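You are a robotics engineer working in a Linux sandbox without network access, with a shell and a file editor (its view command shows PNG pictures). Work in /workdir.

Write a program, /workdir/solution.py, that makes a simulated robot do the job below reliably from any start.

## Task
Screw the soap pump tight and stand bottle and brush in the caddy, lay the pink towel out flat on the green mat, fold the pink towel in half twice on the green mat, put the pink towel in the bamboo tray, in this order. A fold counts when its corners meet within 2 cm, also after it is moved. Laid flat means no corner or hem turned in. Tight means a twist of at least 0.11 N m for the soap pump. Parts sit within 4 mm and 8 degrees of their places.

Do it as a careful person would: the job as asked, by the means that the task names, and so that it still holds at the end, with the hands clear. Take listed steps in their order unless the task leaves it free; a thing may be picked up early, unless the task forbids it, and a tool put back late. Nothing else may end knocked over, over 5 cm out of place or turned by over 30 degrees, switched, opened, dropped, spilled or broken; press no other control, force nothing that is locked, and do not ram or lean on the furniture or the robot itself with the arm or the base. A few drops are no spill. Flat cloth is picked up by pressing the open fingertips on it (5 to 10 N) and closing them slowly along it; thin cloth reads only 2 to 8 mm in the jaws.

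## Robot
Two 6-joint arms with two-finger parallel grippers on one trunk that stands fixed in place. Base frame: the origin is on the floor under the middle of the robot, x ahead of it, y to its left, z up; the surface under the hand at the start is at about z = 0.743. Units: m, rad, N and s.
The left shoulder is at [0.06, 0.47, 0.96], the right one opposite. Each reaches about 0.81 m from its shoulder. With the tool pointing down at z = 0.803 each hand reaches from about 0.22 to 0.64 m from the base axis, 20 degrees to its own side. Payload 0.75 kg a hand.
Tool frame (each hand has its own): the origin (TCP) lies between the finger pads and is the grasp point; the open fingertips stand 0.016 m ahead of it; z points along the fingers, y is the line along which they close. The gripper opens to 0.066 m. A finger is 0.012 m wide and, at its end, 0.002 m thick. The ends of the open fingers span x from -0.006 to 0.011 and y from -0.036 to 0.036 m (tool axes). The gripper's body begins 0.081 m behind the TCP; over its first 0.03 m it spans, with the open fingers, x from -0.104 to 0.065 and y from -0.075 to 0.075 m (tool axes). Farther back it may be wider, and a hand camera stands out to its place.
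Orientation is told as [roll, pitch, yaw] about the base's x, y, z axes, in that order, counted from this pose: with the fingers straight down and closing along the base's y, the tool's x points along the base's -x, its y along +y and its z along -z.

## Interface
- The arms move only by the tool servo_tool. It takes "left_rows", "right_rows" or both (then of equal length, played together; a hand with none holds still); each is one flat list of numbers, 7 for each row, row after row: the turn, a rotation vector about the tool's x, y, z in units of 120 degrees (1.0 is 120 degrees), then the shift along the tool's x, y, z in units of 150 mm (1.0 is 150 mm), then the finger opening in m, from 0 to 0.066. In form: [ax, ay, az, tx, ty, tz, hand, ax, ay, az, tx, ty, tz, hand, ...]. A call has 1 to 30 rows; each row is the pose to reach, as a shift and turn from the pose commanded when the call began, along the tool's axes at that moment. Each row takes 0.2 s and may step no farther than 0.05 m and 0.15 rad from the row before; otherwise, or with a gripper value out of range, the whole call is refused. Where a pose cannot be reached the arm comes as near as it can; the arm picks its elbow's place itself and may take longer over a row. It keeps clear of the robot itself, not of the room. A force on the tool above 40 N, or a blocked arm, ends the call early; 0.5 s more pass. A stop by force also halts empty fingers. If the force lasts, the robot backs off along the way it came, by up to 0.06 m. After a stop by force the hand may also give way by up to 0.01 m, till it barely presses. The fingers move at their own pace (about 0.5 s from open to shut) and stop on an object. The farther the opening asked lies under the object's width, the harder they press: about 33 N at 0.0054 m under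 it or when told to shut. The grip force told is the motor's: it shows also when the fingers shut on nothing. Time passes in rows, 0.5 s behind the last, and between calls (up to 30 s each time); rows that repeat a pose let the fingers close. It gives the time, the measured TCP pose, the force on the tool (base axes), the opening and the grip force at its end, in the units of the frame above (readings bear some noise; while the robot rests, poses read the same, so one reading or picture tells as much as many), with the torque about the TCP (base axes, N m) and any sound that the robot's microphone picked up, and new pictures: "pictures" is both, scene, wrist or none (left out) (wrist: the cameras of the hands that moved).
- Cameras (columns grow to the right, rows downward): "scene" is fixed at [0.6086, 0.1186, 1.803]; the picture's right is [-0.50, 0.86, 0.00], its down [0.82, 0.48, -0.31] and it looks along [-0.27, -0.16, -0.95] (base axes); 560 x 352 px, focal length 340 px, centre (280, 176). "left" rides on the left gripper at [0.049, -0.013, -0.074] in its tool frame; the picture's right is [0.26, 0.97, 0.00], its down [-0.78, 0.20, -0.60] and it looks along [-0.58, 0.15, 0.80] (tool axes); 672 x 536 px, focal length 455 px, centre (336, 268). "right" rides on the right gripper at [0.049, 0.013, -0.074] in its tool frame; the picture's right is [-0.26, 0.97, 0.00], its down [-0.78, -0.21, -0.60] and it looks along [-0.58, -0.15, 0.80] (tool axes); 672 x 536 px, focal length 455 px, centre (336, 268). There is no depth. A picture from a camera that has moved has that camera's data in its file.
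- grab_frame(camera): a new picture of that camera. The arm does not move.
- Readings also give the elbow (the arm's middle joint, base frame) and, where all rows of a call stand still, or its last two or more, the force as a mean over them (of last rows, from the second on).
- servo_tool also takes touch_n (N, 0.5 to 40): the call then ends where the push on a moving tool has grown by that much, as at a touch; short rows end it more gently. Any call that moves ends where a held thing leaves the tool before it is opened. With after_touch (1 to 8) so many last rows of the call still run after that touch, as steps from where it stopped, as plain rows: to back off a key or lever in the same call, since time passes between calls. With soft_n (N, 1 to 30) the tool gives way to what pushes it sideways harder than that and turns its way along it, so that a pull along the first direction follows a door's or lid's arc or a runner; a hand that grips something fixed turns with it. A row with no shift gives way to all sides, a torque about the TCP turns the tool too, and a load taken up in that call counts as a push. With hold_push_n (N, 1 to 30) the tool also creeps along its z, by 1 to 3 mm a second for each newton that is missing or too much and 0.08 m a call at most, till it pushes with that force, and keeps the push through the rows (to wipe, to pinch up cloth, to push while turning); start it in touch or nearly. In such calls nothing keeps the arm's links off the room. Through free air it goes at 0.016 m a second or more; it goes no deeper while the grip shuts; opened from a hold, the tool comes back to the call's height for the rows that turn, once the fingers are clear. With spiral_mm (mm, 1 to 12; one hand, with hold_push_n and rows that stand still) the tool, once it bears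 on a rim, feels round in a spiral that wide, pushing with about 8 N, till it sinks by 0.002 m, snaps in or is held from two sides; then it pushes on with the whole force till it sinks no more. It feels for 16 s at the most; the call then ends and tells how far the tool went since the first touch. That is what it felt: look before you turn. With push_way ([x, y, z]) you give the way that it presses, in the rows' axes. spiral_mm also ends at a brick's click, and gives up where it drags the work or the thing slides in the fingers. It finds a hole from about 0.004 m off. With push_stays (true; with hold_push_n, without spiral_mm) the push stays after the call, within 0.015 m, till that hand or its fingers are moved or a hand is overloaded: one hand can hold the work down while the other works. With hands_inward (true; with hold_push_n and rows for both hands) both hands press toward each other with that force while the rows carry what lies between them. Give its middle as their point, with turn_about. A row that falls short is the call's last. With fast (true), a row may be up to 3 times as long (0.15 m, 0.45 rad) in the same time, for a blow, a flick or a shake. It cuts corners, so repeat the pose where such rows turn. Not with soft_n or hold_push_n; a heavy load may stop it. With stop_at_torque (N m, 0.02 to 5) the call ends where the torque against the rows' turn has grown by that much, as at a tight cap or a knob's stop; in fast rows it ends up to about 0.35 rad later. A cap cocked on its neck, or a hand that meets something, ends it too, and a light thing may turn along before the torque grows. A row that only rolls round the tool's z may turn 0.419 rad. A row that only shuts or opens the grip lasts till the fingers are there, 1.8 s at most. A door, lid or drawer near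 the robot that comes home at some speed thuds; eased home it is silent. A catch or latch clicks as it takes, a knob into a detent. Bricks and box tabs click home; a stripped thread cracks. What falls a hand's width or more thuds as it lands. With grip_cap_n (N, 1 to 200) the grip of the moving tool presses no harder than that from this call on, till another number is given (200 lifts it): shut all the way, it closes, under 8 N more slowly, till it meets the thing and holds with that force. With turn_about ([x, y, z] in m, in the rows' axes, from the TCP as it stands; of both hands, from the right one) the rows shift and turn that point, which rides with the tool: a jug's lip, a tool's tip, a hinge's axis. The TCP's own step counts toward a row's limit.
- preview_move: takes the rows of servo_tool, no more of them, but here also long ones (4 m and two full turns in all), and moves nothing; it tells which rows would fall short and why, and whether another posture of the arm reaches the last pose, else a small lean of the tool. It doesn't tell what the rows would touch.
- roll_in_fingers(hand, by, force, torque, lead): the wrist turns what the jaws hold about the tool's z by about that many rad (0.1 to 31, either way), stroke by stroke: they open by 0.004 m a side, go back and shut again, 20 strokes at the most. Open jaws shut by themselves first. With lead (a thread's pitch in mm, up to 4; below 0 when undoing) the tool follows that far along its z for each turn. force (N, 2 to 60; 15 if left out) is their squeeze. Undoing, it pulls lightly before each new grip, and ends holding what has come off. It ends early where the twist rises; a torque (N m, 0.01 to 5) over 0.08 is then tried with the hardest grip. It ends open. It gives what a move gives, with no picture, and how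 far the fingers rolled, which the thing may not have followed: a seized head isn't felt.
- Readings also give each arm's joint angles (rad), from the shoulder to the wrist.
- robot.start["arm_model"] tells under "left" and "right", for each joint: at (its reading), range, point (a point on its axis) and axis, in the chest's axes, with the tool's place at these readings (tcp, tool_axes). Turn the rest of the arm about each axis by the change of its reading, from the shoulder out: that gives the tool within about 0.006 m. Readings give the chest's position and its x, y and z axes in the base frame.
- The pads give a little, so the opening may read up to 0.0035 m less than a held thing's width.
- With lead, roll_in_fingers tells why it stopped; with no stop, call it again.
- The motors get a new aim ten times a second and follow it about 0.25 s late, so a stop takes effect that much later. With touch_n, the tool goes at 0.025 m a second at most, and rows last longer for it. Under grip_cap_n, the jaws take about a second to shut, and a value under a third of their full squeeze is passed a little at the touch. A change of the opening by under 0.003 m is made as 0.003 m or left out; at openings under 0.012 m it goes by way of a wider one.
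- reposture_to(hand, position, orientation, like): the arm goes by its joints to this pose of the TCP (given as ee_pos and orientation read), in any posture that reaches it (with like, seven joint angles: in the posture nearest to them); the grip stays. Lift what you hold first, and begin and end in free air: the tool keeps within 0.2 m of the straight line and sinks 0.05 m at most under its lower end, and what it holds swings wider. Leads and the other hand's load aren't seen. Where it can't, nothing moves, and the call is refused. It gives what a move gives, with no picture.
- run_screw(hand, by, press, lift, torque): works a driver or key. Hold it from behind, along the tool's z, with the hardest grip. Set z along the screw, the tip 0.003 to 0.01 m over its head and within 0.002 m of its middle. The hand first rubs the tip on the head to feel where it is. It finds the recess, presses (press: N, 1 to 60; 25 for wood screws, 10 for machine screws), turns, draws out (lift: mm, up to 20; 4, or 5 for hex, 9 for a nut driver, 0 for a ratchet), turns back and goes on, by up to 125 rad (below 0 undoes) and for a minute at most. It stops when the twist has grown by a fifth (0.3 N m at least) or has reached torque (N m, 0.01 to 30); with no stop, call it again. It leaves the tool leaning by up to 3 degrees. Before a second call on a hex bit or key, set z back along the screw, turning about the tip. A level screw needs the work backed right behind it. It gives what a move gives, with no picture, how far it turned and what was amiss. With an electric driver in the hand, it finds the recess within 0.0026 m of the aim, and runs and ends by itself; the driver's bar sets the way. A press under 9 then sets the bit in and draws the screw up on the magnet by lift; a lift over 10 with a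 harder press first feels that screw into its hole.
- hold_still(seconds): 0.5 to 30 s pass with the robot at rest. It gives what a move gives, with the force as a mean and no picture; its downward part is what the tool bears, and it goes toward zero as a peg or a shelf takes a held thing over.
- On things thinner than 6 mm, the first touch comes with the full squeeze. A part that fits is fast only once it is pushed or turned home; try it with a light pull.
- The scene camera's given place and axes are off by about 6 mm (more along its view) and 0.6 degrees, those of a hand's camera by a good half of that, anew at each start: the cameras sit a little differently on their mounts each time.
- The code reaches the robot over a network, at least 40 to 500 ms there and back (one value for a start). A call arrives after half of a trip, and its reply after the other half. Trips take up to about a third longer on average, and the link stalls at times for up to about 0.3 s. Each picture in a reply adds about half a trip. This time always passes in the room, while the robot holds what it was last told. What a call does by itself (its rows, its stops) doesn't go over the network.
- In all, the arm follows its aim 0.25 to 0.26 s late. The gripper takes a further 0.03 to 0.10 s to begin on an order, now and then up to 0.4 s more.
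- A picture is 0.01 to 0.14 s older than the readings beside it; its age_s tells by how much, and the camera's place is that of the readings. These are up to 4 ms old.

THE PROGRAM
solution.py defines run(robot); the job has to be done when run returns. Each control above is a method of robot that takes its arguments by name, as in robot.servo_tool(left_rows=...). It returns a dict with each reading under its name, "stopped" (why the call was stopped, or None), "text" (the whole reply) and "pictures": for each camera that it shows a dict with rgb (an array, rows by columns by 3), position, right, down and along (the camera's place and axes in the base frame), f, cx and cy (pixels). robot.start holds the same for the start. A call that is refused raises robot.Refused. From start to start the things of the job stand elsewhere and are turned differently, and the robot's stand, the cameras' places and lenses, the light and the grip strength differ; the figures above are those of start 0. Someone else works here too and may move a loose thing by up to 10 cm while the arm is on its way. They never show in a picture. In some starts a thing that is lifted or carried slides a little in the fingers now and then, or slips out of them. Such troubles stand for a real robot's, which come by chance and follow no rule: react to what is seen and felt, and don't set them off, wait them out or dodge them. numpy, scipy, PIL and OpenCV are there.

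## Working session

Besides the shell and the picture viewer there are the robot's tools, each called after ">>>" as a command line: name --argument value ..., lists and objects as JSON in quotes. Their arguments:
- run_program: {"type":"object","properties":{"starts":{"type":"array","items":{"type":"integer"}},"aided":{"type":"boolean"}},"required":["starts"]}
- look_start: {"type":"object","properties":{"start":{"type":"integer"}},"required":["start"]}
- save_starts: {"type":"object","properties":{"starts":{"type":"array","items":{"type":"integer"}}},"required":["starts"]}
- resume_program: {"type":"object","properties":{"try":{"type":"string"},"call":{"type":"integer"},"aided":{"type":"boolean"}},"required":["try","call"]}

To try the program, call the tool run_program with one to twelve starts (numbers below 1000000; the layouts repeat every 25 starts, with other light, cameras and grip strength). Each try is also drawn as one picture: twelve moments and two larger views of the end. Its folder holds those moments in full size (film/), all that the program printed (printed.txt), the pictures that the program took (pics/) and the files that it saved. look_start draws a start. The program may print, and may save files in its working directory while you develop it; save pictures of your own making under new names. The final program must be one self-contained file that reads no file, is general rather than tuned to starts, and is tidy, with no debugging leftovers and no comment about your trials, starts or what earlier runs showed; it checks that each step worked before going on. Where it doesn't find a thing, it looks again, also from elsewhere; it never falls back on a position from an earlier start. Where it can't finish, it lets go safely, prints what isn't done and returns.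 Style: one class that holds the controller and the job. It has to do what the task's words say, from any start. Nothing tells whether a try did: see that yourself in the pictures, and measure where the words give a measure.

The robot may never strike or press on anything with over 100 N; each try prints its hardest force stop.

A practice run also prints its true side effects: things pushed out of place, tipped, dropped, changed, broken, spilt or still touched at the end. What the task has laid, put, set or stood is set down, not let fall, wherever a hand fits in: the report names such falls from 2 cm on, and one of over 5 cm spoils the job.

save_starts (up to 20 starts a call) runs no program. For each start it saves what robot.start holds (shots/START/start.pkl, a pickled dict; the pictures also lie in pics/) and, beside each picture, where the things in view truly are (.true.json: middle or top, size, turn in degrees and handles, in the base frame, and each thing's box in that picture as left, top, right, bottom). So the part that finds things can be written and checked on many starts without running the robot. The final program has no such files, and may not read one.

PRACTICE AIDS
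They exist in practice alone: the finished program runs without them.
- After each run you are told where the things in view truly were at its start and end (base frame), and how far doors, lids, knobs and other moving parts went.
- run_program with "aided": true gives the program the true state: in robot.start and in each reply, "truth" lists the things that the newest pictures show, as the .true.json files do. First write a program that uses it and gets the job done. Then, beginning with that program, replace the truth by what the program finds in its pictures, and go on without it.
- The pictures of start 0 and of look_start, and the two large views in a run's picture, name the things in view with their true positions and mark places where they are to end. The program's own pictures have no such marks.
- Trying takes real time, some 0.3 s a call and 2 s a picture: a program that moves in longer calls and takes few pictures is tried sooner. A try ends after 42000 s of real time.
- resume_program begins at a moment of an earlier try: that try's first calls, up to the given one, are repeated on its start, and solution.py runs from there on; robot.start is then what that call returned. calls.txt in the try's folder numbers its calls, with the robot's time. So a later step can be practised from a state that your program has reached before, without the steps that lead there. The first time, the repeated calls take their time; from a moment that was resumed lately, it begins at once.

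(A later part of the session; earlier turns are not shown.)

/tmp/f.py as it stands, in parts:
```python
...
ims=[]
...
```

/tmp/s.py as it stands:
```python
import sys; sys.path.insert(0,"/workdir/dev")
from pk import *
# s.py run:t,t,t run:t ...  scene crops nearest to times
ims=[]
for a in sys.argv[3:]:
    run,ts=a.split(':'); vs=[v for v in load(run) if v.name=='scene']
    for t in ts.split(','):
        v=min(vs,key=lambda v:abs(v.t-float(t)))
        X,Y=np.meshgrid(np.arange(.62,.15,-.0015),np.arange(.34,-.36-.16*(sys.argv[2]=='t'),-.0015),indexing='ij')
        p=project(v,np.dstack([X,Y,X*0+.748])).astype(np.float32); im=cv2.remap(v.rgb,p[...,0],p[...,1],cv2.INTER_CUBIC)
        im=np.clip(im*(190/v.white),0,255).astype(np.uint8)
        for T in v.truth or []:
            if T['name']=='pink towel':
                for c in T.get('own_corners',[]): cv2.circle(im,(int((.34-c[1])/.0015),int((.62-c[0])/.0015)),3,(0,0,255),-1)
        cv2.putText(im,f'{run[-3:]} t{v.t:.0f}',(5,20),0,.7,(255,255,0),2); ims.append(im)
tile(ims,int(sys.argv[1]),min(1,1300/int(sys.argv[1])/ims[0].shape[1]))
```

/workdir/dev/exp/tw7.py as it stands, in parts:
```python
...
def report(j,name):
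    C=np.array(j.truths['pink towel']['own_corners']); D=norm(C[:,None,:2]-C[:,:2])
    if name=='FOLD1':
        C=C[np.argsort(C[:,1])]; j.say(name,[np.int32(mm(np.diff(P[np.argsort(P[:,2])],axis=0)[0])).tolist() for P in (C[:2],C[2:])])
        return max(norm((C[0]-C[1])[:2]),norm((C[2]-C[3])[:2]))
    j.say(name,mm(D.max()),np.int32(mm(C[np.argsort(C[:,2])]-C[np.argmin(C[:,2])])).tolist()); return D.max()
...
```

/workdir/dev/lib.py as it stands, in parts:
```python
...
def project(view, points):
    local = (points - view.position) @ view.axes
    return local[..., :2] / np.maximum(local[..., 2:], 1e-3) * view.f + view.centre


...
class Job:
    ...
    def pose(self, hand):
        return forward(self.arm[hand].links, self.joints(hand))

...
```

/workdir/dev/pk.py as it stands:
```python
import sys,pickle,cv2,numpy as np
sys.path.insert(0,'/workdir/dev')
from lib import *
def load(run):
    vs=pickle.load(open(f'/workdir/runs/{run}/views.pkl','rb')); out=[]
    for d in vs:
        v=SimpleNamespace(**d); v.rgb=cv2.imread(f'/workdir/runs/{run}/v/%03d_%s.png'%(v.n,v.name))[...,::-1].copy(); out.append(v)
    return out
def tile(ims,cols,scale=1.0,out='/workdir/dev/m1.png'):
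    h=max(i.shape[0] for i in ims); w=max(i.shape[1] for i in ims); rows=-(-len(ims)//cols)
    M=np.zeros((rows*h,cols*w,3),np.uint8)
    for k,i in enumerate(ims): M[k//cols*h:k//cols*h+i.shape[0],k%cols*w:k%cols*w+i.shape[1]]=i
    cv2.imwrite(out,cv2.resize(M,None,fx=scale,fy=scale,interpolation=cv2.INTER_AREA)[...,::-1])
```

```bash
cd /workdir; for r in 12 109 110 111 112 113 114 115 116 117 118 3; do echo == $r; grep -v "TOWEL\|  see\|  true\|press\|stroke\|settled\|sunk\|grip \|option\|placed\|state\|\] tip" runs/022_start$r/log.txt | awk '/sheet/{f=1} f{print} /FLAT/{exit}' | sed -e 's/\[\[.*\]\]$//' -e 's/\] sheet \[[^]]*\]/] sheet/' -e 's/  */ /g' | cut -c1-150 | awk '{printf "%s | ", $0} /sheet|RETRY/{printf "\n"}' | sed -e 's/width/w/g' -e 's/length/L/g'; echo; done | cut -c1-700
```

```text
== 12
[351.8] sheet [141.8 247.6] area 0.202 [1.93 1.79 1.65 1.34] [np.False_, np.False_] False | 
[355.5] heap 0 [ 663. -122.4 0. ] | [367.4] w [3.2]  | [389.2] L 466 w 1.3 | [415.2] L 456 w 2.7 | [433.3] flap right [ 306.7 -120. 0. ] [ 0.9912 0.1325 -0. ] | [441.1] w [4.4]  | [457.9] sheet [290.8 436.8] area 0.595 [1.69 1.06 1.53 1.18] [False, np.False_] False | 
[461.8] heap 0 [290.4 152.3 0. ] | [472.4] w [6.8]  | [494.3] L 468 w 0.6 | [510.3] L 467 w 1.5 | [537.1] L 460 w 2.9 | [555.0] flap right [ 316. -128. 0.] [ 0.9896 0.1439 -0. ] | [563.0] w [6.3]  | [579.7] sheet [228.1 499.7] area 0.532 [2.15 1.76 1.17 1.06] [False, np.False_] False | 
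[583.4] heap 0 [293. 176.1 0. ] | [599.0] w [5.1]  | [622.3] L 495 w 1.7 | [640.7] flap left [374.7 48. 0. ] [ 0.9223 -0.3865 -0. ] | [649.3] w [5.5]  | [655.3] left 19 at [ 541.6 179.6 1022.4] err [275.5 5.9 246.9] F [-7.4, 4.3, -3.6] w 0.0 stopped in row 4 (left hand): the held thing left the tool; t | [655.3] right 19 at [ 544.7 -217.2 1025.7] err [278.9 -7.7 250.2] F [6.4, 3.7, 3.0] w 2.9 stopped in row 4 (left hand): the held thing left the tool;  | [655.3] RETRY the towel slipped from the fingers | 
[676.1] sheet [332.3 152.3] area 0.285 [1.77 2. 1.23 2.27] [np.False_, np.False_] False | 
[681.4] heap 0 [ 619.6 -128.9 0. ] | [693.7] w [6.5]  | [717.7] L 452 w 0.0 | [726.7] TIMEUP | 
== 109
[ 32.4] sheet [167.7 246.4] area 0.215 [1.56 1.11 1.51 1.01] [np.False_, np.False_] False | 
[ 35.4] heap 0 [ 572.7 -150.1 0. ] | [ 46.7] w [2.7]  | [ 72.1] L 473 w 8.0 | [ 98.4] L 460 w 0.4 | [113.2] L 463 w 1.1 | [131.9] flap right [ 340.7 -138. 0. ] [ 0.9359 0.3523 -0. ] | [140.6] w [4.6]  | [156.8] sheet [291.4 432.2] area 0.935 [2.07 1.38 1.66 1.76] [False, True] False | 
[168.1] w [8.4, 8.4]  | [183.7] sheet [303. 438.4] area 1.001 [1.78 1.77 1.6 1.69] [True, True] True | 
[183.7] FLAT 0.98 | 
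== 110
[ 34.6] sheet [157.5 243.1] area 0.198 [1.96 2.03 1.87 1.1 ] [np.False_, np.False_] False | 
[ 37.6] heap 0 [ 566.9 -193.6 0. ] | [ 55.0] w [8.6]  | [ 77.9] L 512 w 3.2 | [ 96.8] flap right [ 310. -134. 0.] [ 0.9922 0.1247 -0. ] | [105.1] w [4.7]  | [122.2] sheet [302.9 433.2] area 0.983 [1.72 1.57 1.77 1.81] [True, True] False | 
[134.8] w [9.0, 5.4]  | [151.4] sheet [298.3 437.8] area 0.990 [1.78 1.71 1.73 1.63] [True, True] False | 
[163.4] w [5.4, 4.0]  | [179.8] sheet [302.4 440.3] area 1.013 [1.72 1.63 1.8 1.71] [True, True] True | 
[179.8] FLAT 0.99 | 
== 111
[ 34.8] sheet [144.4 236.5] area 0.192 [1.84 1.78 1.74 1.3 ] [np.False_, np.False_] False | 
[ 38.4] heap 0 [ 656.2 -144.2 0. ] | [ 56.3] w [7.8]  | [ 79.3] L 413 w 1.1 | [105.8] L 435 w 2.7 | [111.0] RETRY the towel slipped from the fingers | 
[130.5] sheet [181.8 191.9] area 0.212 [1.85 1.78 2.25 2.2 ] [np.False_, np.False_] False | 
[134.4] heap 0 [ 370.3 -153.4 0. ] | [144.1] w [7.0]  | [166.2] L 445 w 2.1 | [191.7] L 471 w 2.5 | [209.7] flap left [337.3 68.7 0. ] [ 0.9475 -0.3199 -0. ] | [218.3] w [4.2]  | [236.0] sheet [308.3 430.1] area 0.985 [1.54 1.69 1.75 1.69] [True, True] True | 
[236.0] FLAT 0.97 | 
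== 112
[ 39.6] sheet [152.8 233.1] area 0.189 [1.82 1.72 1.72 1.39] [np.False_, np.False_] False | 
[ 44.1] heap 0 [ 664.1 -120.2 0. ] | [ 56.0] w [2.1]  | [ 85.2] L 472 w 4.4 | [115.3] L 450 w 3.9 | [144.5] L 458 w 0.0 | [163.1] L 461 w 0.8 | [180.5] L 456 w 1.3 | [187.8] RETRY the towel slipped from the fingers | 
[208.4] sheet [167.8 202.9] area 0.211 [2.25 2.01 1.31 2.18] [np.False_, np.False_] False | 
[213.1] heap 0 [ 386.6 -166.4 0. ] | [225.7] w [2.6]  | [250.1] L 462 w 2.9 | [282.7] L 466 w 1.0 | [301.0] L 465 w 1.3 | [309.3] RETRY the towel slipped from the fingers | 
[329.7] sheet [179.6 183.2] area 0.210 [2.13 2.24 1.99 1.33] [np.False_, np.False_] False | 
[334.4] heap 0 [380.9 174.4 0. ] | [347.1] w [2.3]  | [371.9] L 471 w 2.6 | [401.3] L 466 w 0.5 | [423.8] L 463 w 0.5 | [440.9] L 463 w 1.3 | [448.1] RETRY the towel slipped from the fingers | 
[468.4] sheet [243.7 172.4] area 0.202 [0.94 2.61 1.57 2.2 ] [np.False_, np.False_] False | 
[473.1] heap 0 [ 330. -201.6 0. ] | [491.2] w [2.6]  | [520.5] L 466 w 2.1 | [533.0] RETRY the towel slipped from the fingers | 
[549.1] sheet [147.3 225.3] area 0.202 [1.75 2.02 2.78 2.04] [np.False_, np.False_] False | 
[553.6] heap 0 [348.9 -6.9 0. ] | [569.4] w [5.5]  | [594.1] L 505 w 2.3 | [614.8] flap left [282. 52. 0.] [ 0.9891 -0.1471 -0. ] | [614.8] TIMEUP | 
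== 113
[ 45.1] sheet [147.8 235.6] area 0.202 [1.84 1.81 1.54 1.34] [np.False_, np.False_] False | 
[ 50.0] heap 0 [ 608.1 -194.3 0. ] | [ 69.8] w [7.0]  | [ 98.8] L 492 w 0.0 | [121.9] L 488 w 1.6 | [157.8] L 447 w 4.1 | [195.6] L 448 w 3.5 | [228.9] L 438 w 3.0 | [261.7] L 392 w 1.1 | [294.8] L 449 w 2.7 | [329.3] L 461 w 2.2 | [353.8] flap right [ 333.3 -137.3 0. ] [ 0.9687 0.2482 -0. ] | [364.6] w [3.2]  | [384.9] sheet [295.3 427.9] area 0.916 [1.72 1.25 2.01 2.12] [True, False] False | 
[394.6] left 2 at [260.7 150.5 775.9] err [ 0. -3.5 16.4] F [1.1, -1.2, 4.7] w 54.0 out of reach | [394.6] right 2 at [ 248. -204.8 776.3] err [-3.8 4.2 16.7] F [1.3, 1.5, 5.2] w 54.0 out of reach | [396.4] left 12 at [266.3 155.7 767.5] err [-21.1 2.2 -8.2] F [-1.7, 2.2, 5.9] w 48.9 out of reach | [396.4] right 12 at [ 247.2 -205.8 775.1] err [-31.2 3.8 -1.1] F [-0.1, 0.9, 4.0] w 48.9 out of reach | [404.3] w [4.1, 0.0]  | [404.3] RETRY the towel's corners could not be picked up | 
[429.8] sheet [280.2 259.7] area 0.428 [1.76 2.24 1.69 3.06] [np.False_, np.False_] False | 
[435.8] heap 0 [392.2 104.1 0. ] | [449.0] w [10.0]  | [477.2] L 347 w 4.6 | [511.0] L 356 w 2.2 | [545.1] L 466 w 0.0 | [545.1] TIMEUP | 
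== 114
[ 39.0] sheet [144. 225.9] area 0.183 [1.8 1.61 1.57 1.27] [np.False_, np.False_] False | 
[ 43.3] heap 0 [ 614.2 -134.9 0. ] | [ 55.7] w [5.4]  | [ 80.8] L 459 w 0.0 | [100.5] L 463 w 2.2 | [131.5] L 443 w 2.6 | [162.5] L 469 w 0.0 | [181.0] L 467 w 2.2 | [203.8] flap right [315.3 -66.7 0. ] [ 0.9834 0.1815 -0. ] | [212.9] w [4.5]  | [231.9] sheet [298.8 427.8] area 0.949 [2.26 1.35 1.71 1.8 ] [False, True] False | 
[245.8] w [3.8, 4.2]  | [264.2] sheet [294.4 436.2] area 0.936 [1.74 1.69 1.45 1.62] [True, True] False | 
[277.7] w [4.2, 9.0]  | [296.0] sheet [301.3 436.4] area 0.991 [1.67 1.65 1.76 1.71] [True, True] True | 
[296.0] FLAT 0.99 | 
== 115
[ 31.8] sheet [148.7 242.9] area 0.201 [1.91 1.46 1.68 1.27] [np.False_, np.False_] False | 
[ 35.2] heap 0 [ 627.7 -191.4 0. ] | [ 51.7] w [7.4]  | [ 74.0] L 481 w 0.3 | [ 90.6] L 483 w 1.0 | [105.7] L 484 w 2.2 | [132.8] L 458 w 1.6 | [150.1] flap right [ 333.3 -146.7 0. ] [ 0.9621 0.2728 -0. ] | [158.2] w [4.5]  | [174.9] sheet [293.5 432.2] area 0.928 [1.71 1.36 1.73 1.72] [True, True] False | 
[187.0] w [0.0, 6.7]  | [187.0] RETRY the towel's corners could not be picked up | 
[207.4] sheet [293.8 265.8] area 0.505 [2.71 1.69 1.86 1.75] [np.False_, np.False_] False | 
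[211.7] heap 0 [289.1 129.1 0. ] | [226.6] w [7.7]  | [248.2] L 482 w 2.6 | [272.6] L 437 w 1.6 | [297.9] L 440 w 2.6 | [324.6] L 464 w 6.4 | [348.7] L 413 w 1.6 | [373.3] L 466 w 2.2 | [390.7] flap left [329.3 66.7 0. ] [ 0.9586 -0.2847 -0. ] | [398.7] w [5.1]  | [415.6] sheet [289.8 436.6] area 0.952 [1.32 1.75 1.68 1.76] [True, True] True | 
[415.6] FLAT 0.93 | 
== 116
[ 38.8] sheet [148.6 230.5] area 0.193 [1.86 1.59 1.78 1.42] [np.False_, np.False_] False | 
[ 42.9] heap 0 [ 647.6 -208.1 0. ] | [ 59.8] w [8.7]  | [ 89.8] L 464 w 2.2 | [118.8] L 433 w 1.6 | [148.3] L 466 w 2.2 | [168.6] flap right [ 318. -128. 0.] [ 0.9771 0.2127 -0. ] | [178.1] w [7.0]  | [195.9] sheet [305.5 430.4] area 0.980 [1.94 1.63 1.8 1.75] [True, True] False | 
[209.7] w [9.2, 4.2]  | [227.6] sheet [290.9 438.4] area 0.942 [1.82 1.69 1.37 1.59] [True, True] False | 
[240.7] w [6.0, 5.3]  | [259.1] sheet [305. 442.4] area 1.026 [1.71 1.69 1.76 1.75] [True, True] True | 
[259.1] FLAT 1.0 | 
== 117
[ 36.2] sheet [157.8 230.1] area 0.209 [1.79 1.47 1.75 1.46] [np.False_, np.False_] False | 
[ 40.5] heap 0 [ 697.5 -123.1 0. ] | [ 42.0] heap 1 [ 630. -238. 0.] | [ 54.2] w [4.8]  | [ 77.2] L 355 w 2.9 | [105.9] L 452 w 1.8 | [134.0] L 464 w 2.6 | [153.6] flap right [ 312. -126. 0.] [ 0.9807 0.1954 -0. ] | [162.4] w [4.4]  | [180.3] sheet [304.1 442. ] area 1.020 [1.78 1.62 1.73 1.73] [True, True] True | 
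[180.3] FLAT 0.99 | 
== 118
[ 35.3] sheet [141.5 241.6] area 0.186 [1.72 1.51 1.6 1.26] [np.False_, np.False_] False | 
[ 39.0] heap 0 [ 687.9 -126.6 0. ] | [ 50.4] w [12.2]  | [ 78.0] L 464 w 2.0 | [106.3] L 446 w 4.4 | [133.3] L 451 w 3.4 | [151.8] flap right [ 334.7 -104. 0. ] [ 0.9454 0.326 -0. ] | [160.6] w [4.8]  | [177.8] sheet [304.8 434.3] area 0.997 [1.74 1.52 1.74 1.75] [True, True] False | 
[190.5] w [9.5, 8.8]  | [207.6] sheet [299.7 436.8] area 0.986 [1.82 1.69 1.73 1.66] [True, True] False | 
[219.8] w [5.4, 4.1]  | [236.7] sheet [303. 440.4] area 1.014 [1.69 1.62 1.74 1.73] [True, True] True | 
[236.7] FLAT 0.99 | 
== 3
[285.6] sheet [159.3 229.8] area 0.203 [1.51 1.45 1.64 1.18] [np.False_, np.False_] False | 
[288.9] heap 0 [ 621.2 -171.9 0. ] | [304.2] w [8.1]  | [326.3] L 489 w 0.6 | [342.5] L 490 w 0.2 | [357.0] L 492 w 2.1 | [375.5] flap right [ 372.7 -186. 0. ] [ 0.9604 0.2787 -0. ] | [380.6] right 12 at [ 391.6 -178.5 763. ] err [-27.2 -9.6 1. ] F [2.9, 2.3, -1.4] w 42.6 stopped in row 2 (right hand): the force on the tool passed i | [389.1] w [6.5]  | [405.8] sheet [284.4 432.5] area 0.901 [1.68 1.17 1.8 1.64] [False, True] False | 
[417.7] w [9.7, 4.8]  | [433.8] sheet [288. 437.4] area 0.907 [1.77 1.72 1.53 1.48] [True, True] False | 
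[445.5] w [4.3, 8.9]  | [461.2] sheet [301. 438.4] area 1.006 [1.64 1.69 1.75 1.69] [True, True] True | 
[461.2] FLAT 0.98 | 
```

```bash
cd /workdir; cat > /tmp/g.py <<'EOF'
import sys,re; sys.path.insert(0,"/workdir/dev")
from pk import *
# pictures just before in-air closing; filter by width range
lo,hi=float(sys.argv[2]),float(sys.argv[3]); ims=[]
import glob
for r in sorted(glob.glob('/workdir/runs/%s_*'%sys.argv[1])):
    run=r.split('/')[-1]; L=[(float(m[1]),int(m[2]),float(m[3])) for m in re.finditer(r'\[ *([\d.]+)\] length (\d+) width ([\d.]+)',open(r+'/log.txt').read())]
    L=[l for l in L if lo<=l[2]<=hi]
    if not L: continue
    vs=pickle.load(open(r+'/views.pkl','rb'))
    for t,l,w in L:
        d=[d for d in vs if d['name']!='scene' and d['t']<t][-1]; v=SimpleNamespace(**d)
        im=cv2.imread(r+'/v/%03d_%s.png'%(v.n,v.name))[...,::-1].copy()
        T=[x for x in (v.truth or []) if x['name']=='pink towel']
        p,R=v.pose[v.name]; s=''
        if T:
            C=np.array(T[0]['own_corners']); c=C[np.argmin(C[:,2])]; s=str(np.int32((c-p)@R*1000).tolist()); cv2.circle(im,tuple(np.int32(project(v,c))),5,(0,0,255),-1)
        cv2.putText(im,f'{run[9:]} t{t:.0f} w{w} {s}',(5,520),0,1.,(255,255,0),2); ims.append(im)
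print(len(ims)); k=int(sys.argv[4]); tile(ims[k:k+20],5,.42)
EOF
python3 /tmp/g.py 022 0 1.35 0
```

```text
30
```

View /workdir/dev/m1.png

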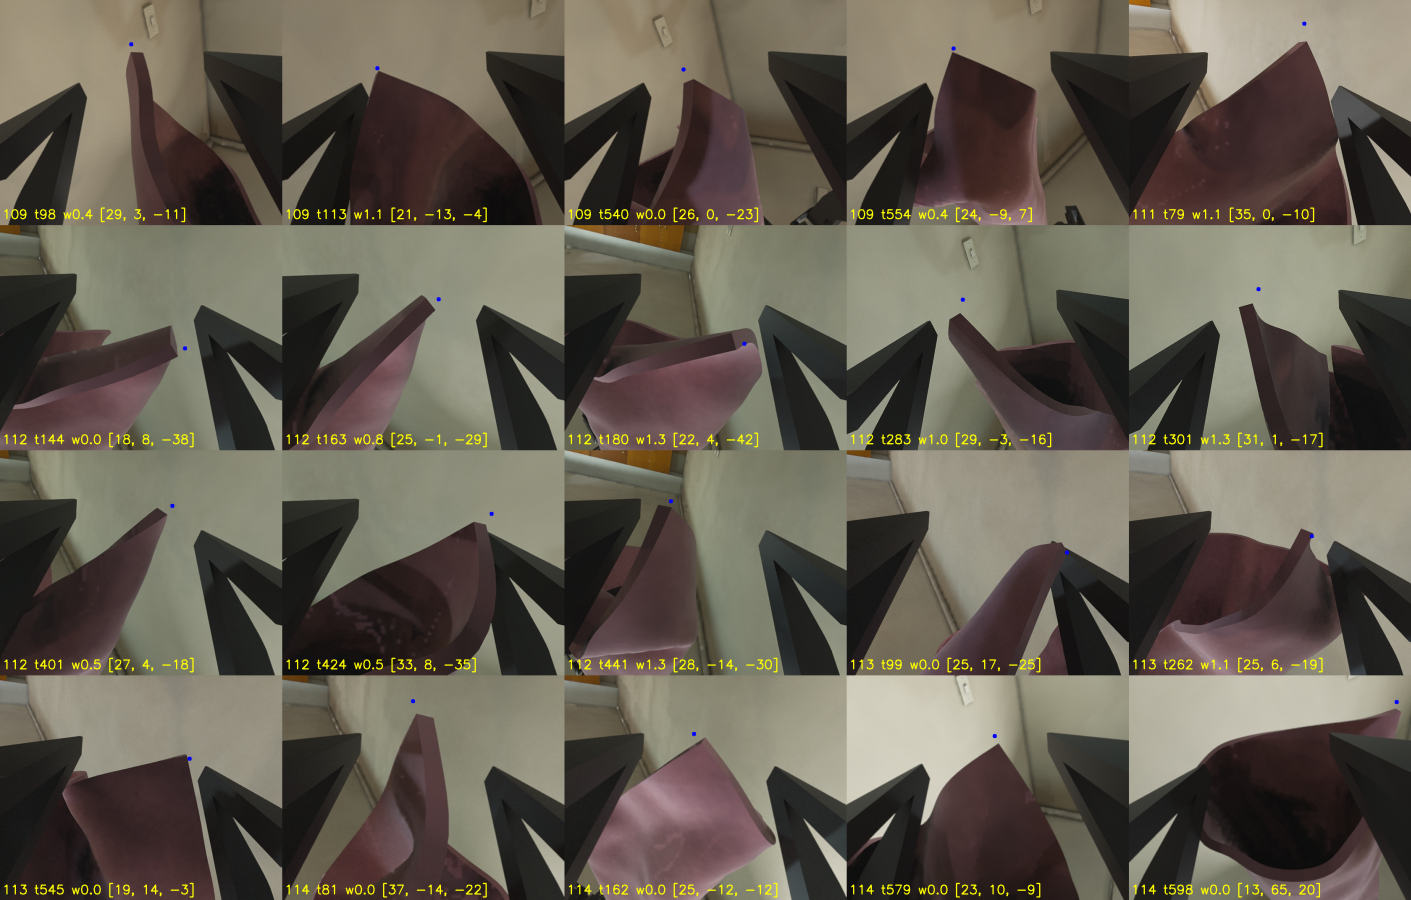

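```bash
cd /workdir; for r in runs/022_*; do grep -B4 -A1 "RETRY the towel slipped" $r/log.txt | grep -v "\] tip" | sed -e "s/^/${r##*start} /" | cut -c1-215; done
```

```text
110 [367.6] TOWEL [[489, -461, 756], [491, -448, 753], [473, -455, 749], [471, -439, 749]] 0.26 0.781 tips [[270, 585, 1062], [270, -583, 1063]] [37.1, 65.5]
110 [370.3] heap 0 [ 291.8 -444.9    0. ]
110 [374.3] press [1.6] rise [-2.5] [[1.5, 0.5, 4.1]] F [32]
110 [380.1] width [9.4] [[-2.8, 0.5, -0.7]]
110 [393.3] RETRY the towel slipped from the fingers
110 [393.3] TOWEL [[392, -159, 1341], [382, -147, 1323], [354, -147, 1327], [381, -126, 1246]] 0.12 1.483 tips [[399, 183, 996], [376, -95, 1449]] [65.9, 9.4]
111 [100.1] TOWEL [[356, 132, 1428], [393, 182, 1268], [342, 80, 1013], [426, 7, 1143]] 0.09 1.486 tips [[379, 99, 1451], [312, 20, 989]] [1.1, 65.7]
111 [105.8] length 435 width 2.7
111 [105.8] TOWEL [[357, 131, 1428], [388, 182, 1268], [337, 75, 1016], [415, 7, 1141]] 0.09 1.486 tips [[380, 99, 1451], [347, 102, 1045]] [1.1, 2.7]
111 [111.0] RETRY the towel slipped from the fingers
111 [111.0] TOWEL [[351, 169, 1135], [365, 95, 881], [356, -169, 1133], [413, -104, 872]] 0.22 1.147 tips [[360, 146, 1098], [362, -148, 1099]] [0.9, 2.7]
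112 [174.3] TOWEL [[390, -9, 994], [434, -138, 1111], [379, -100, 1431], [348, -93, 1243]] 0.1 1.481 tips [[384, 41, 982], [377, -99, 1456]] [65.8, 3.9]
112 [180.5] length 456 width 1.3
112 [180.5] TOWEL [[381, -7, 997], [437, -133, 1111], [379, -99, 1430], [346, -93, 1243]] 0.08 1.481 tips [[384, -53, 1024], [377, -99, 1456]] [1.3, 3.9]
112 [187.8] RETRY the towel slipped from the fingers
112 [187.8] TOWEL [[355, 174, 1148], [409, 132, 910], [352, -167, 1100], [340, -93, 875]] 0.19 1.15 tips [[358, 147, 1100], [361, -150, 1101]] [0.8, 3.9]
112 --
112 [295.0] TOWEL [[443, 112, 1100], [383, 23, 987], [345, 108, 1218], [368, 121, 1433]] 0.12 1.47 tips [[378, 98, 1451], [335, -11, 974]] [2.9, 65.8]
112 [301.0] length 465 width 1.3
112 [301.0] TOWEL [[440, 126, 1100], [380, 25, 991], [347, 102, 1218], [368, 121, 1433]] 0.12 1.47 tips [[378, 98, 1451], [409, 35, 1018]] [2.9, 1.3]
112 [309.3] RETRY the towel slipped from the fingers
112 [309.3] TOWEL [[412, -129, 907], [346, -155, 1140], [346, 88, 849], [353, 170, 1123]] 0.18 1.15 tips [[360, 149, 1102], [359, -153, 1098]] [2.9, 0.8]
112 --
112 [434.9] TOWEL [[413, -24, 988], [416, -158, 1106], [366, -123, 1436], [448, -30, 1235]] 0.1 1.473 tips [[405, 22, 974], [385, -103, 1451]] [66.0, 2.3]
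112 [440.9] length 463 width 1.3
112 [440.9] TOWEL [[412, -24, 995], [391, -171, 1106], [367, -123, 1436], [460, -45, 1235]] 0.09 1.473 tips [[418, -63, 1019], [386, -103, 1451]] [1.3, 2.3]
112 [448.1] RETRY the towel slipped from the fingers
112 [448.1] TOWEL [[357, 164, 1140], [456, 109, 921], [350, -157, 1129], [357, 39, 964]] 0.24 1.151 tips [[357, 147, 1100], [358, -146, 1100]] [1.0, 2.3]
112 --
112 [510.0] TOWEL [[391, -43, 1221], [366, -130, 1451], [384, -180, 1122], [350, -37, 985]] 0.13 1.477 tips [[325, 16, 969], [379, -107, 1457]] [66.0, 2.3]
112 [520.5] length 466 width 2.1
112 [520.5] TOWEL [[392, -43, 1222], [366, -130, 1450], [370, -186, 1124], [341, -20, 998]] 0.12 1.477 tips [[362, -66, 1019], [379, -106, 1456]] [2.1, 2.3]
112 [533.0] RETRY the towel slipped from the fingers
112 [533.0] TOWEL [[440, 65, 1119], [373, 24, 1008], [339, 111, 1244], [350, 143, 1444]] 0.13 1.478 tips [[381, 98, 1449], [351, -143, 1097]] [0.8, 66.0]
114 [609.9] TOWEL [[363, 93, 1077], [363, 108, 1049], [372, 101, 1432], [334, 97, 1472]] 0.1 1.477 tips [[381, 99, 1450], [357, 52, 1039]] [2.6, 65.6]
114 [620.5] length 395 width 3.2
114 [620.5] TOWEL [[374, 86, 1089], [384, 107, 1064], [372, 101, 1432], [334, 97, 1472]] 0.08 1.477 tips [[381, 99, 1450], [381, 139, 1093]] [2.6, 3.2]
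114 [628.1] RETRY the towel slipped from the fingers
114 [628.1] TOWEL [[359, -149, 1152], [358, -170, 1123], [341, 159, 1091], [342, 112, 1129]] 0.26 1.184 tips [[358, 148, 1097], [360, -149, 1098]] [2.6, 0.0]
116 [531.9] TOWEL [[362, 124, 1427], [363, 124, 1444], [311, 93, 1123], [313, 135, 1127]] 0.09 1.482 tips [[379, 100, 1452], [382, 4, 1059]] [4.0, 65.8]
116 [542.3] length 366 width 3.7
116 [542.3] TOWEL [[362, 124, 1427], [363, 125, 1445], [333, 75, 1130], [324, 103, 1125]] 0.1 1.483 tips [[379, 100, 1453], [418, 90, 1116]] [4.0, 3.7]
116 [554.7] RETRY the towel slipped from the fingers
116 [554.7] TOWEL [[362, -58, 1097], [374, -57, 1107], [356, -103, 1436], [371, -85, 1421]] 0.1 1.494 tips [[359, 150, 1096], [382, -99, 1449]] [66.0, 0.3]
118 [425.9] TOWEL [[541, -418, 759], [548, -402, 756], [544, -411, 752], [534, -401, 749]] 0.26 0.785 tips [[270, 585, 1063], [274, -582, 1059]] [39.4, 65.6]
118 [428.8] heap 0 [ 349.7 -386.9    0. ]
118 [432.7] press [4.5] rise [-2.5] [[2.8, 1.3, 7.0]] F [19]
118 [443.4] width [8.5] [[2.1, -1.1, 4.6]]
118 [456.3] RETRY the towel slipped from the fingers
118 [456.3] TOWEL [[387, -162, 1346], [383, -161, 1329], [349, -173, 1333], [382, -152, 1241]] 0.11 1.491 tips [[398, 182, 991], [374, -103, 1460]] [65.6, 8.2]
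12 [649.3] width [5.5] [[-0.8, 3.3, -4.8]]
12 [653.1] TOWEL [[605, 154, 762], [592, 166, 1037], [595, -184, 1038], [570, -276, 820]] 0.11 1.062 tips [[592, 164, 1036], [595, -208, 1034]] [5.1, 2.9]
12 [655.3] left 19 at [ 541.6  179.6 1022.4] err [275.5   5.9 246.9] F [-7.4, 4.3, -3.6] w 0.0 stopped in row 4 (left hand): the held thing left the tool; the commanded pose is now the measured one
12 [655.3] right 19 at [ 544.7 -217.2 1025.7] err [278.9  -7.7 250.2] F [6.4, 3.7, 3.0] w 2.9 stopped in row 4 (left hand): the held thing left the tool; the commanded pose is now the measured one
12 [655.3] RETRY the towel slipped from the fingers
12 [655.3] TOWEL [[657, -42, 743], [512, -97, 746], [549, -195, 1012], [482, -229, 808]] 0.2 1.039 tips [[545, 181, 1006], [546, -219, 1009]] [0.0, 2.9]
```

```bash
cd /workdir; cat > /tmp/g2.py <<'EOF'
import sys,re,glob; sys.path.insert(0,"/workdir/dev")
from pk import *
out=[]
for r in sorted(glob.glob('/workdir/runs/%s_*'%sys.argv[1])):
    run=r.split('/')[-1]; txt=open(r+'/log.txt').read(); L=[(float(m[1]),int(m[2]),float(m[3])) for m in re.finditer(r'\[ *([\d.]+)\] length (\d+) width ([\d.]+)',txt)]
    if not L: continue
    vs=pickle.load(open(r+'/views.pkl','rb'))
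    for t,l,w in L:
        ds=[d for d in vs if d['name']!='scene' and d['t']<t][-4:]; v=SimpleNamespace(**ds[-1]); p,R=v.pose[v.name]
        cs=[]
        for d in ds:
            T=[x for x in (d['truth'] or []) if x['name']=='pink towel']
            C=np.array(T[0]['own_corners']) if T else np.zeros((4,3)); cs.append(np.int32((C[np.argmin(C[:,2])]-p)@R*1000).tolist())
        later=[d['width'][v.name] for d in vs if d['t']>t][1:5]
        out.append((w,run[9:],t,v.name[0],cs,np.round(np.array(later)*1000,1).tolist()))
for o in sorted(out): print(*o)
EOF
python3 /tmp/g2.py 022
```

```text
0.0 109 539.5 r [[31, -23, -35], [29, 0, -26], [29, 3, -24], [26, 0, -23]] [65.7, 65.7, 65.7, 65.7]
0.0 112 144.5 l [[32, 14, -16], [32, 9, -20], [32, 9, -22], [18, 8, -38]] [65.5, 65.5, 65.5, 65.5]
0.0 113 98.8 l [[29, 1, -5], [28, 3, -3], [28, 4, -3], [25, 17, -25]] [65.9, 65.9, 65.9, 65.9]
0.0 113 545.1 l [[29, 14, -3], [27, 15, -14], [27, 13, -15], [19, 14, -3]] []
0.0 114 80.8 l [[37, -5, -7], [37, -4, -10], [37, -4, -10], [37, -14, -22]] [65.9, 65.9, 65.9, 65.9]
0.0 114 162.5 l [[29, -2, -13], [27, -8, -11], [26, -6, -12], [25, -12, -12]] [65.6, 65.6, 65.6, 65.6]
0.0 114 578.9 r [[35, 13, -14], [33, 16, -12], [33, 16, -14], [23, 10, -9]] [65.9, 65.9, 65.9, 65.9]
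0.0 114 598.4 r [[13, 69, 22], [14, 62, 16], [13, 63, 17], [13, 65, 20]] [65.6, 65.6, 65.6, 65.6]
0.0 12 717.7 l [[15, -19, 20], [15, -18, 21], [15, -18, 21], [15, -18, 22]] [65.9]
0.0 3 632.9 l [[28, -16, -10], [28, -17, -11], [27, -17, -10], [21, -9, -11]] [65.8, 65.8, 65.8, 65.8]
0.0 3 664.1 l [[34, 2, -13], [34, 0, -11], [34, -1, -10], [30, -7, -3]] [66.0, 66.0, 66.0, 66.0]
0.2 3 342.5 l [[36, -4, -10], [36, -5, -7], [36, -3, -9], [34, 0, -21]] [66.0, 66.0, 66.0, 66.0]
0.3 115 74.0 l [[38, 1, -8], [39, 2, -8], [39, 1, -8], [37, 1, -18]] [65.9, 65.9, 65.9, 65.9]
0.4 109 98.4 r [[31, 3, -9], [31, 2, -9], [31, 2, -9], [29, 3, -11]] [66.1, 66.1, 66.1, 66.1]
0.4 109 554.4 r [[32, 1, -10], [33, 3, -5], [32, 3, -9], [24, -9, 7]] [65.7, 65.7, 65.7, 65.7]
0.5 112 401.3 l [[30, 11, -11], [28, 11, -9], [28, 11, -10], [27, 4, -18]] [65.5, 65.5, 65.5, 65.5]
0.5 112 423.8 l [[35, 0, -12], [35, 0, -19], [34, 4, -16], [33, 8, -35]] [66.0, 66.0, 66.0, 66.0]
0.6 12 494.3 l [[34, 6, -12], [34, 5, -10], [34, 4, -11], [30, -7, -25]] [65.9, 65.9, 65.9, 65.9]
0.6 3 326.3 l [[41, -4, -8], [41, -4, -15], [41, -4, -17], [39, -5, -23]] [66.0, 66.0, 66.0, 66.0]
0.7 3 648.9 l [[32, -24, 1], [31, -26, 3], [31, -29, 4], [31, -3, -2]] [65.7, 65.7, 65.7, 65.7]
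0.8 112 163.1 l [[30, 2, -15], [30, 5, -10], [30, 5, -11], [25, -1, -29]] [65.8, 65.8, 65.8, 65.8]
1.0 112 282.7 r [[33, -1, -2], [31, -3, -9], [31, -4, -9], [29, -3, -16]] [65.8, 65.8, 65.8, 65.8]
1.0 115 90.6 l [[40, -2, -9], [40, -2, -10], [40, -2, -10], [38, 0, -22]] [65.9, 65.9, 65.9, 65.9]
1.1 109 113.2 r [[29, 4, -9], [28, 3, -5], [29, 4, -6], [21, -13, -4]] [1.1, 1.1, 65.4, 4.2]
1.1 111 79.3 l [[36, -2, -9], [36, -2, -9], [36, -1, -8], [35, 0, -10]] [1.1, 1.1, 1.1, 1.1]
1.1 113 261.7 l [[31, 1, -21], [31, 1, -21], [30, 1, -21], [25, 6, -19]] [1.1, 1.1, 1.1, 1.1]
1.3 112 180.5 l [[32, 12, -23], [32, 10, -27], [32, 8, -29], [22, 4, -42]] [65.8, 65.8, 65.8, 65.8]
1.3 112 301.0 r [[32, 2, -10], [32, 2, -9], [32, 3, -10], [31, 1, -17]] [65.8, 65.8, 65.8, 65.8]
1.3 112 440.9 l [[33, 7, -20], [33, 3, -19], [33, 3, -20], [28, -14, -30]] [66.0, 66.0, 66.0, 66.0]
1.3 12 389.2 l [[40, 7, -11], [40, 9, -10], [40, 8, -10], [34, 6, -26]] [1.3, 1.3, 1.3, 1.3]
1.5 12 510.3 l [[32, 4, -10], [32, 2, -8], [32, 3, -7], [31, 8, -16]] [1.3, 1.3, 1.3, 1.3]
1.6 113 121.9 l [[32, 3, -11], [32, 2, -10], [32, 2, -11], [32, 1, -12]] [1.4, 1.4, 1.4, 1.4]
1.6 115 132.8 r [[34, -6, -15], [33, -3, -13], [32, -3, -13], [30, 12, -11]] [1.3, 1.3, 65.9, 4.5]
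1.6 115 272.6 r [[32, 7, -7], [31, 1, -10], [31, 3, -9], [31, 3, -7]] [1.3, 1.3, 1.3, 1.3]
1.6 115 348.7 l [[33, 6, -11], [32, 4, -11], [32, 4, -11], [32, 4, -12]] [1.6, 1.6, 1.6, 1.6]
1.6 116 118.8 r [[25, -13, -18], [24, -12, -18], [23, -11, -19], [23, -10, -19]] [1.6, 1.6, 1.6, 1.6]
1.7 12 622.3 l [[40, -6, -12], [39, -3, -10], [39, -5, -10], [37, 8, -12]] [1.7, 1.7, 65.5, 5.1]
1.8 117 105.9 r [[35, 5, -13], [33, 5, -12], [33, 6, -10], [28, 16, -30]] [1.8, 1.8, 1.8, 1.8]
1.9 109 414.9 l [[30, 16, -4], [31, 16, -5], [31, 15, -6], [27, 30, -33]] [1.9, 1.9, 1.9, 1.9]
2.0 118 78.0 l [[37, 10, -11], [35, 6, -8], [35, 6, -8], [26, 7, -25]] [2.0, 2.0, 2.0, 2.0]
2.1 111 166.2 l [[33, 7, -10], [32, 5, -7], [32, 5, -6], [31, 5, -12]] [2.1, 2.1, 2.1, 2.1]
2.1 112 520.5 l [[33, 0, -16], [33, 0, -15], [33, 0, -15], [24, 4, -2]] [65.8, 65.8, 65.8, 3.4]
2.1 3 357.0 l [[25, -5, -12], [26, 9, 0], [26, 2, -6], [26, 0, -2]] [1.8, 1.8, 1.8, 1.8]
2.2 113 329.3 l [[32, -1, -14], [30, -1, -14], [30, -2, -13], [29, -4, -15]] [2.2, 2.2, 2.2, 2.2]
2.2 113 511.0 r [[53, -118, -94], [52, -117, -97], [52, -117, -97], [17, 14, -8]] [2.2, 2.2, 2.2, 2.2]
2.2 114 100.5 l [[32, -7, -10], [31, -5, -2], [31, -5, -1], [32, -8, -8]] [2.2, 2.2, 2.2, 2.2]
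2.2 114 181.0 l [[33, -6, -16], [34, -15, -11], [33, -8, -13], [33, -6, -10]] [1.6, 1.6, 1.6, 1.6]
2.2 115 105.7 l [[33, -2, -7], [34, 6, -3], [34, 3, -2], [34, 6, -1]] [2.2, 2.2, 2.2, 2.2]
2.2 115 373.3 r [[36, -3, -14], [36, 0, -9], [36, 0, -9], [29, 0, -22]] [2.2, 2.2, 2.2, 2.2]
2.2 116 89.8 l [[33, 7, -8], [34, 5, -11], [34, 6, -11], [33, 12, -23]] [2.2, 2.2, 2.2, 2.2]
2.2 116 148.3 l [[30, -10, -13], [30, -10, -11], [29, -10, -11], [29, -10, -12]] [2.2, 2.2, 2.2, 2.2]
2.2 117 528.6 r [[31, 11, -3], [31, 2, -19], [31, 6, -14], [29, 4, -12]] [2.2, 2.2, 2.2, 2.2]
2.3 109 567.4 r [[30, 2, -14], [30, 0, -9], [30, 0, -10], [30, -7, -15]] []
2.3 111 470.2 l [[36, -20, -2], [36, -19, -2], [36, -19, -2], [30, -16, -5]] [2.3, 2.3, 2.3, 2.3]
2.3 112 594.1 r [[41, 4, -9], [40, 4, -7], [40, 3, -6], [40, 3, -4]] [2.3, 2.3, 2.3]
2.5 110 452.6 l [[30, -19, -10], [29, -18, -8], [29, -18, -8], [29, -19, -9]] [2.5, 2.5, 2.5, 2.5]
2.5 110 477.5 r [[30, -15, -8], [30, -15, -9], [29, -14, -11], [29, -13, -7]] [2.5, 2.5, 2.5, 2.5]
2.5 110 503.5 l [[31, 6, -13], [31, 6, -10], [31, 6, -10], [30, 8, -7]] [2.5, 2.5, 2.5, 2.5]
2.5 111 191.7 r [[29, -5, -10], [27, -11, -5], [27, -8, -7], [27, -9, -7]] [2.5, 2.5, 2.5, 2.5]
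2.6 112 371.9 r [[34, 0, -10], [33, 0, -8], [33, 0, -6], [33, 0, -7]] [2.3, 2.3, 2.3, 2.3]
2.6 114 131.5 r [[33, -1, -14], [31, -2, -12], [31, -1, -12], [30, -1, -12]] [2.6, 2.6, 2.6, 2.6]
2.6 114 548.8 l [[29, -17, -7], [28, -15, -6], [28, -13, -7], [22, -2, 7]] [2.6, 2.6, 2.6, 2.6]
2.6 115 248.2 l [[40, -4, -12], [39, -6, -11], [38, -6, -11], [38, -6, -11]] [2.6, 2.6, 2.6, 2.6]
2.6 115 297.9 l [[30, -9, -13], [29, -12, -12], [29, -12, -11], [28, -12, -12]] [2.6, 2.6, 2.6, 2.6]
2.6 117 134.0 l [[32, 12, -12], [31, 14, -13], [31, 15, -14], [30, 8, -5]] [2.6, 2.6, 2.6, 2.6]
2.6 117 440.6 l [[33, -8, -16], [32, -4, -17], [32, -5, -16], [33, -4, -17]] [2.6, 2.6, 2.6, 2.6]
2.6 117 500.1 l [[27, 13, -19], [26, 12, -21], [26, 12, -21], [25, 12, -21]] [2.6, 2.6, 2.6, 2.6]
2.7 109 439.6 r [[14, 19, 33], [13, 20, 33], [13, 20, 33], [13, 20, 23]] [2.7, 2.7, 2.7, 2.7]
2.7 109 514.6 l [[32, 16, -17], [32, 11, -11], [31, 13, -12], [31, 12, -12]] [2.7, 2.7, 2.7, 2.7]
2.7 111 105.8 r [[33, -6, -5], [32, -4, -6], [32, -7, -7], [31, -7, -6]] [65.9, 65.9, 65.9, 6.8]
2.7 111 527.6 l [[35, 6, -7], [35, 4, -10], [35, 5, -8], [36, 6, -9]] [2.7, 2.7, 2.7, 2.7]
2.7 113 294.8 r [[32, -6, -16], [32, -4, -8], [32, -3, -7], [33, 14, -2]] [2.7, 2.7, 2.7, 2.7]
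2.7 12 415.2 r [[37, -7, -7], [35, -6, -3], [35, -6, -4], [34, -7, -3]] [2.7, 2.7, 65.9, 4.2]
2.7 3 729.5 l [[42, 0, -9], [41, -1, -8], [41, 0, -9], [41, 4, -5]] []
2.9 112 250.1 l [[35, -8, -12], [34, -7, -9], [34, -8, -11], [33, -6, -11]] [2.9, 2.9, 2.9, 2.9]
2.9 116 615.4 l [[33, -10, -11], [32, -11, -10], [32, -11, -10], [16, -3, -29]] []
2.9 117 77.2 l [[31, 15, -20], [30, 14, -19], [30, 15, -19], [30, 15, -19]] [2.9, 2.9, 2.9, 2.9]
2.9 12 537.1 r [[38, -11, -7], [37, -13, -4], [37, -12, -5], [37, -13, -8]] [2.7, 2.7, 65.9, 4.4]
3.0 109 464.3 l [[30, 11, -11], [29, 12, -11], [29, 12, -11], [23, 3, -18]] [3.0, 3.0, 3.0, 3.0]
3.0 113 228.9 r [[67, -17, -10], [66, -17, -9], [65, -17, -9], [65, -18, -8]] [2.7, 2.7, 2.7, 2.7]
3.1 118 519.6 l [[32, -1, -2], [32, 0, -2], [32, 0, -2], [33, 0, -2]] [3.1, 3.1, 3.1, 3.1]
3.1 118 547.2 r [[27, -17, -10], [26, -17, -12], [25, -19, -10], [19, -17, -7]] [3.1, 3.1, 66.0, 3.7]
3.2 110 77.9 l [[36, 3, -8], [35, 3, -7], [35, 2, -7], [19, 9, -43]] [3.2, 3.2, 3.2, 3.2]
3.2 114 620.5 r [[41, 14, -16], [41, 15, -17], [40, 15, -15], [31, -10, -11]] []
3.3 117 473.2 r [[64, -12, -17], [64, -7, -17], [64, -7, -18], [57, 16, -30]] [3.3, 3.3, 3.3, 3.3]
3.4 118 133.3 l [[29, 0, -11], [29, -7, -9], [29, -2, -8], [22, -7, -21]] [3.4, 3.4, 3.4, 3.4]
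3.5 113 195.6 l [[31, 1, -17], [32, -1, -19], [32, 0, -20], [30, -1, -27]] [3.8, 3.8, 3.8, 3.8]
3.7 116 542.3 r [[-7, 96, -41], [-8, 93, -38], [-9, 95, -39], [-16, 123, -41]] [65.8, 65.8, 65.8, 6.1]
3.7 117 383.8 l [[8, -53, -117], [8, -53, -115], [7, -52, -115], [-23, -66, -78]] [3.7, 3.7, 3.7, 3.7]
3.8 109 489.9 r [[67, 0, -17], [67, 5, -14], [66, 5, -14], [56, 5, 6]] [3.8, 3.8, 3.8, 3.8]
3.9 112 115.3 r [[34, 9, -6], [33, 11, -7], [33, 11, -7], [24, 2, -21]] [3.9, 3.9, 3.9, 3.9]
4.0 117 413.0 r [[31, 13, -17], [30, 19, -14], [30, 18, -14], [28, 19, -11]] [4.0, 4.0, 4.0, 4.0]
4.1 113 157.8 r [[31, 22, -12], [30, 23, -8], [30, 20, -13], [31, 14, -7]] [4.1, 4.1, 4.1, 4.1]
4.2 116 509.4 l [[34, -29, -2], [34, -28, -8], [34, -27, -11], [33, -20, -12]] [4.0, 4.0, 4.0, 4.0]
4.4 112 85.2 l [[34, -8, -13], [35, -13, -13], [35, -7, -13], [34, -9, -7]] [4.4, 4.4, 4.4, 4.4]
4.4 118 106.3 r [[31, 4, -18], [30, 6, -13], [30, 7, -14], [29, 4, -2]] [4.4, 4.4, 4.4, 4.4]
4.6 113 477.2 l [[11, -26, -46], [10, -25, -46], [10, -25, -46], [10, -23, -51]] [4.3, 4.3, 4.3, 4.3]
5.1 111 501.2 r [[13, -1, 53], [13, 1, 48], [12, 0, 49], [-6, 21, 24]] [2.7, 2.7, 2.7, 2.7]
6.4 115 324.6 r [[68, 22, -3], [66, 15, -13], [66, 17, -13], [60, -8, -2]] [6.4, 6.4, 6.4, 6.4]
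6.8 3 606.7 r [[31, 7, -11], [31, -7, -5], [31, -7, -5], [29, 18, -25]] [4.4, 4.4, 4.4, 4.4]
8.0 109 72.1 l [[37, -16, -14], [36, -15, -14], [36, -15, -14], [33, -13, 2]] [7.6, 7.6, 7.6, 7.6]
```

```bash
cd /workdir; grep -A12 "length 456 width 2.7\|length 460 width 2.9\|length 495" runs/022_start12/log.txt | cut -c1-200 | grep -v press; python3 /tmp/s.py 4 m 022_start12:428,441,458,550,563,579,636,649 022_start3:371,389,405 022_start113:384
```

```text
[415.2] length 456 width 2.7
[415.2] TOWEL [[354, 132, 1441], [429, 153, 1262], [420, 86, 996], [363, 18, 1136]] 0.1 1.473 tips [[380, 94, 1445], [433, 101, 1027]] [1.3, 2.7]
[422.6] TOWEL [[205, 212, 1054], [226, 59, 830], [197, -296, 1041], [233, -125, 804]] 0.23 1.059 tips [[204, 205, 1008], [205, -282, 1014]] [1.1, 2.7]
[426.7] TOWEL [[513, 211, 819], [349, 66, 746], [494, -296, 785], [308, -119, 746]] 0.51 0.826 tips [[516, 196, 772], [501, -281, 758]] [1.1, 2.7]
[433.3] flap right [ 306.7 -120.     0. ] [ 0.9912  0.1325 -0.    ]
[441.1] width [4.4] [[-1.2, -3.3, -3.3]]
[445.2] TOWEL [[580, 191, 1078], [565, -59, 961], [591, -232, 773], [598, -207, 1033]] 0.16 1.092 tips [[598, 168, 1040], [596, -212, 1034]] [1.3, 4.2]
[449.9] TOWEL [[264, 191, 806], [310, -62, 746], [525, -260, 747], [272, -205, 762]] 0.54 0.813 tips [[266, 178, 758], [268, -208, 762]] [1.1, 4.2]
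[457.9] sheet [378.2 -44.1 743. ] [290.8 436.8] area 0.595 [1.69 1.06 1.53 1.18] [False, np.False_] False
[457.9] TOWEL [[264, 200, 754], [311, -62, 746], [524, -260, 747], [237, -220, 746]] 0.58 0.768 tips [[265, 585, 1060], [271, -586, 1058]] [39.7, 40.1]
[461.8] heap 0 [290.4 152.3   0. ]
--
[537.1] length 460 width 2.9
[537.1] TOWEL [[431, 82, 993], [363, 25, 1101], [351, 125, 1448], [397, 153, 1265]] 0.1 1.483 tips [[376, 97, 1453], [448, 102, 1028]] [1.3, 2.9]
[544.2] TOWEL [[195, -300, 1043], [189, -127, 804], [205, 202, 1052], [225, 54, 836]] 0.23 1.057 tips [[208, 198, 1013], [205, -283, 1010]] [1.3, 2.7]
[548.3] TOWEL [[498, -295, 796], [318, -128, 748], [497, 214, 791], [332, 53, 760]] 0.54 0.803 tips [[498, 208, 753], [508, -276, 763]] [1.3, 2.7]
[555.0] flap right [ 316. -128.    0.] [ 0.9896  0.1439 -0.    ]
[563.0] width [6.3] [[1.0, -1.1, -0.7]]
[566.9] TOWEL [[631, -237, 786], [600, -206, 1035], [578, 186, 1073], [552, -38, 961]] 0.17 1.089 tips [[596, 171, 1042], [596, -209, 1039]] [1.3, 4.4]
[571.5] TOWEL [[525, -269, 754], [273, -210, 756], [266, 178, 796], [317, -42, 746]] 0.49 0.803 tips [[270, 172, 757], [270, -209, 761]] [1.3, 4.2]
[579.7] sheet [308.1 -87.3 743. ] [228.1 499.7] area 0.532 [2.15 1.76 1.17 1.06] [False, np.False_] False
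[579.7] TOWEL [[522, -271, 754], [264, -209, 746], [285, 200, 759], [316, -44, 746]] 0.52 0.77 tips [[264, 583, 1056], [270, -587, 1061]] [40.3, 39.7]
[583.4] heap 0 [293.  176.1   0. ]
--
[622.3] length 495 width 1.7
[622.3] TOWEL [[395, -191, 963], [307, -126, 1069], [368, -92, 1474], [385, -69, 1226]] 0.07 1.474 tips [[404, -213, 996], [377, -108, 1460]] [1.7, 2.9]
[630.4] TOWEL [[191, 216, 1032], [239, 51, 884], [210, -241, 1017], [203, -157, 858]] 0.17 1.053 tips [[204, 191, 1008], [208, -265, 1014]] [1.7, 2.9]
[634.5] TOWEL [[494, 221, 783], [369, 57, 753], [518, -238, 774], [341, -146, 746]] 0.44 0.805 tips [[507, 192, 760], [515, -262, 770]] [1.7, 2.9]
[640.7] flap left [374.7  48.    0. ] [ 0.9223 -0.3865 -0.    ]
[649.3] width [5.5] [[-0.8, 3.3, -4.8]]
[653.1] TOWEL [[605, 154, 762], [592, 166, 1037], [595, -184, 1038], [570, -276, 820]] 0.11 1.062 tips [[592, 164, 1036], [595, -208, 1034]] [5.1, 2.9]
[655.3] left 19 at [ 541.6  179.6 1022.4] err [275.5   5.9 246.9] F [-7.4, 4.3, -3.6] w 0.0 stopped in row 4 (left hand): the held thing left the tool; the commanded pose is now the measured one
[655.3] right 19 at [ 544.7 -217.2 1025.7] err [278.9  -7.7 250.2] F [6.4, 3.7, 3.0] w 2.9 stopped in row 4 (left hand): the held thing left the tool; the commanded pose is now the measured one
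[655.3] RETRY the towel slipped from the fingers
[655.3] TOWEL [[657, -42, 743], [512, -97, 746], [549, -195, 1012], [482, -229, 808]] 0.2 1.039 tips [[545, 181, 1006], [546, -219, 1009]] [0.0, 2.9]
[676.1] sheet [ 461.4 -124.4  743. ] [332.3 152.3] area 0.285 [1.77 2.   1.23 2.27] [np.False_, np.False_] False
```

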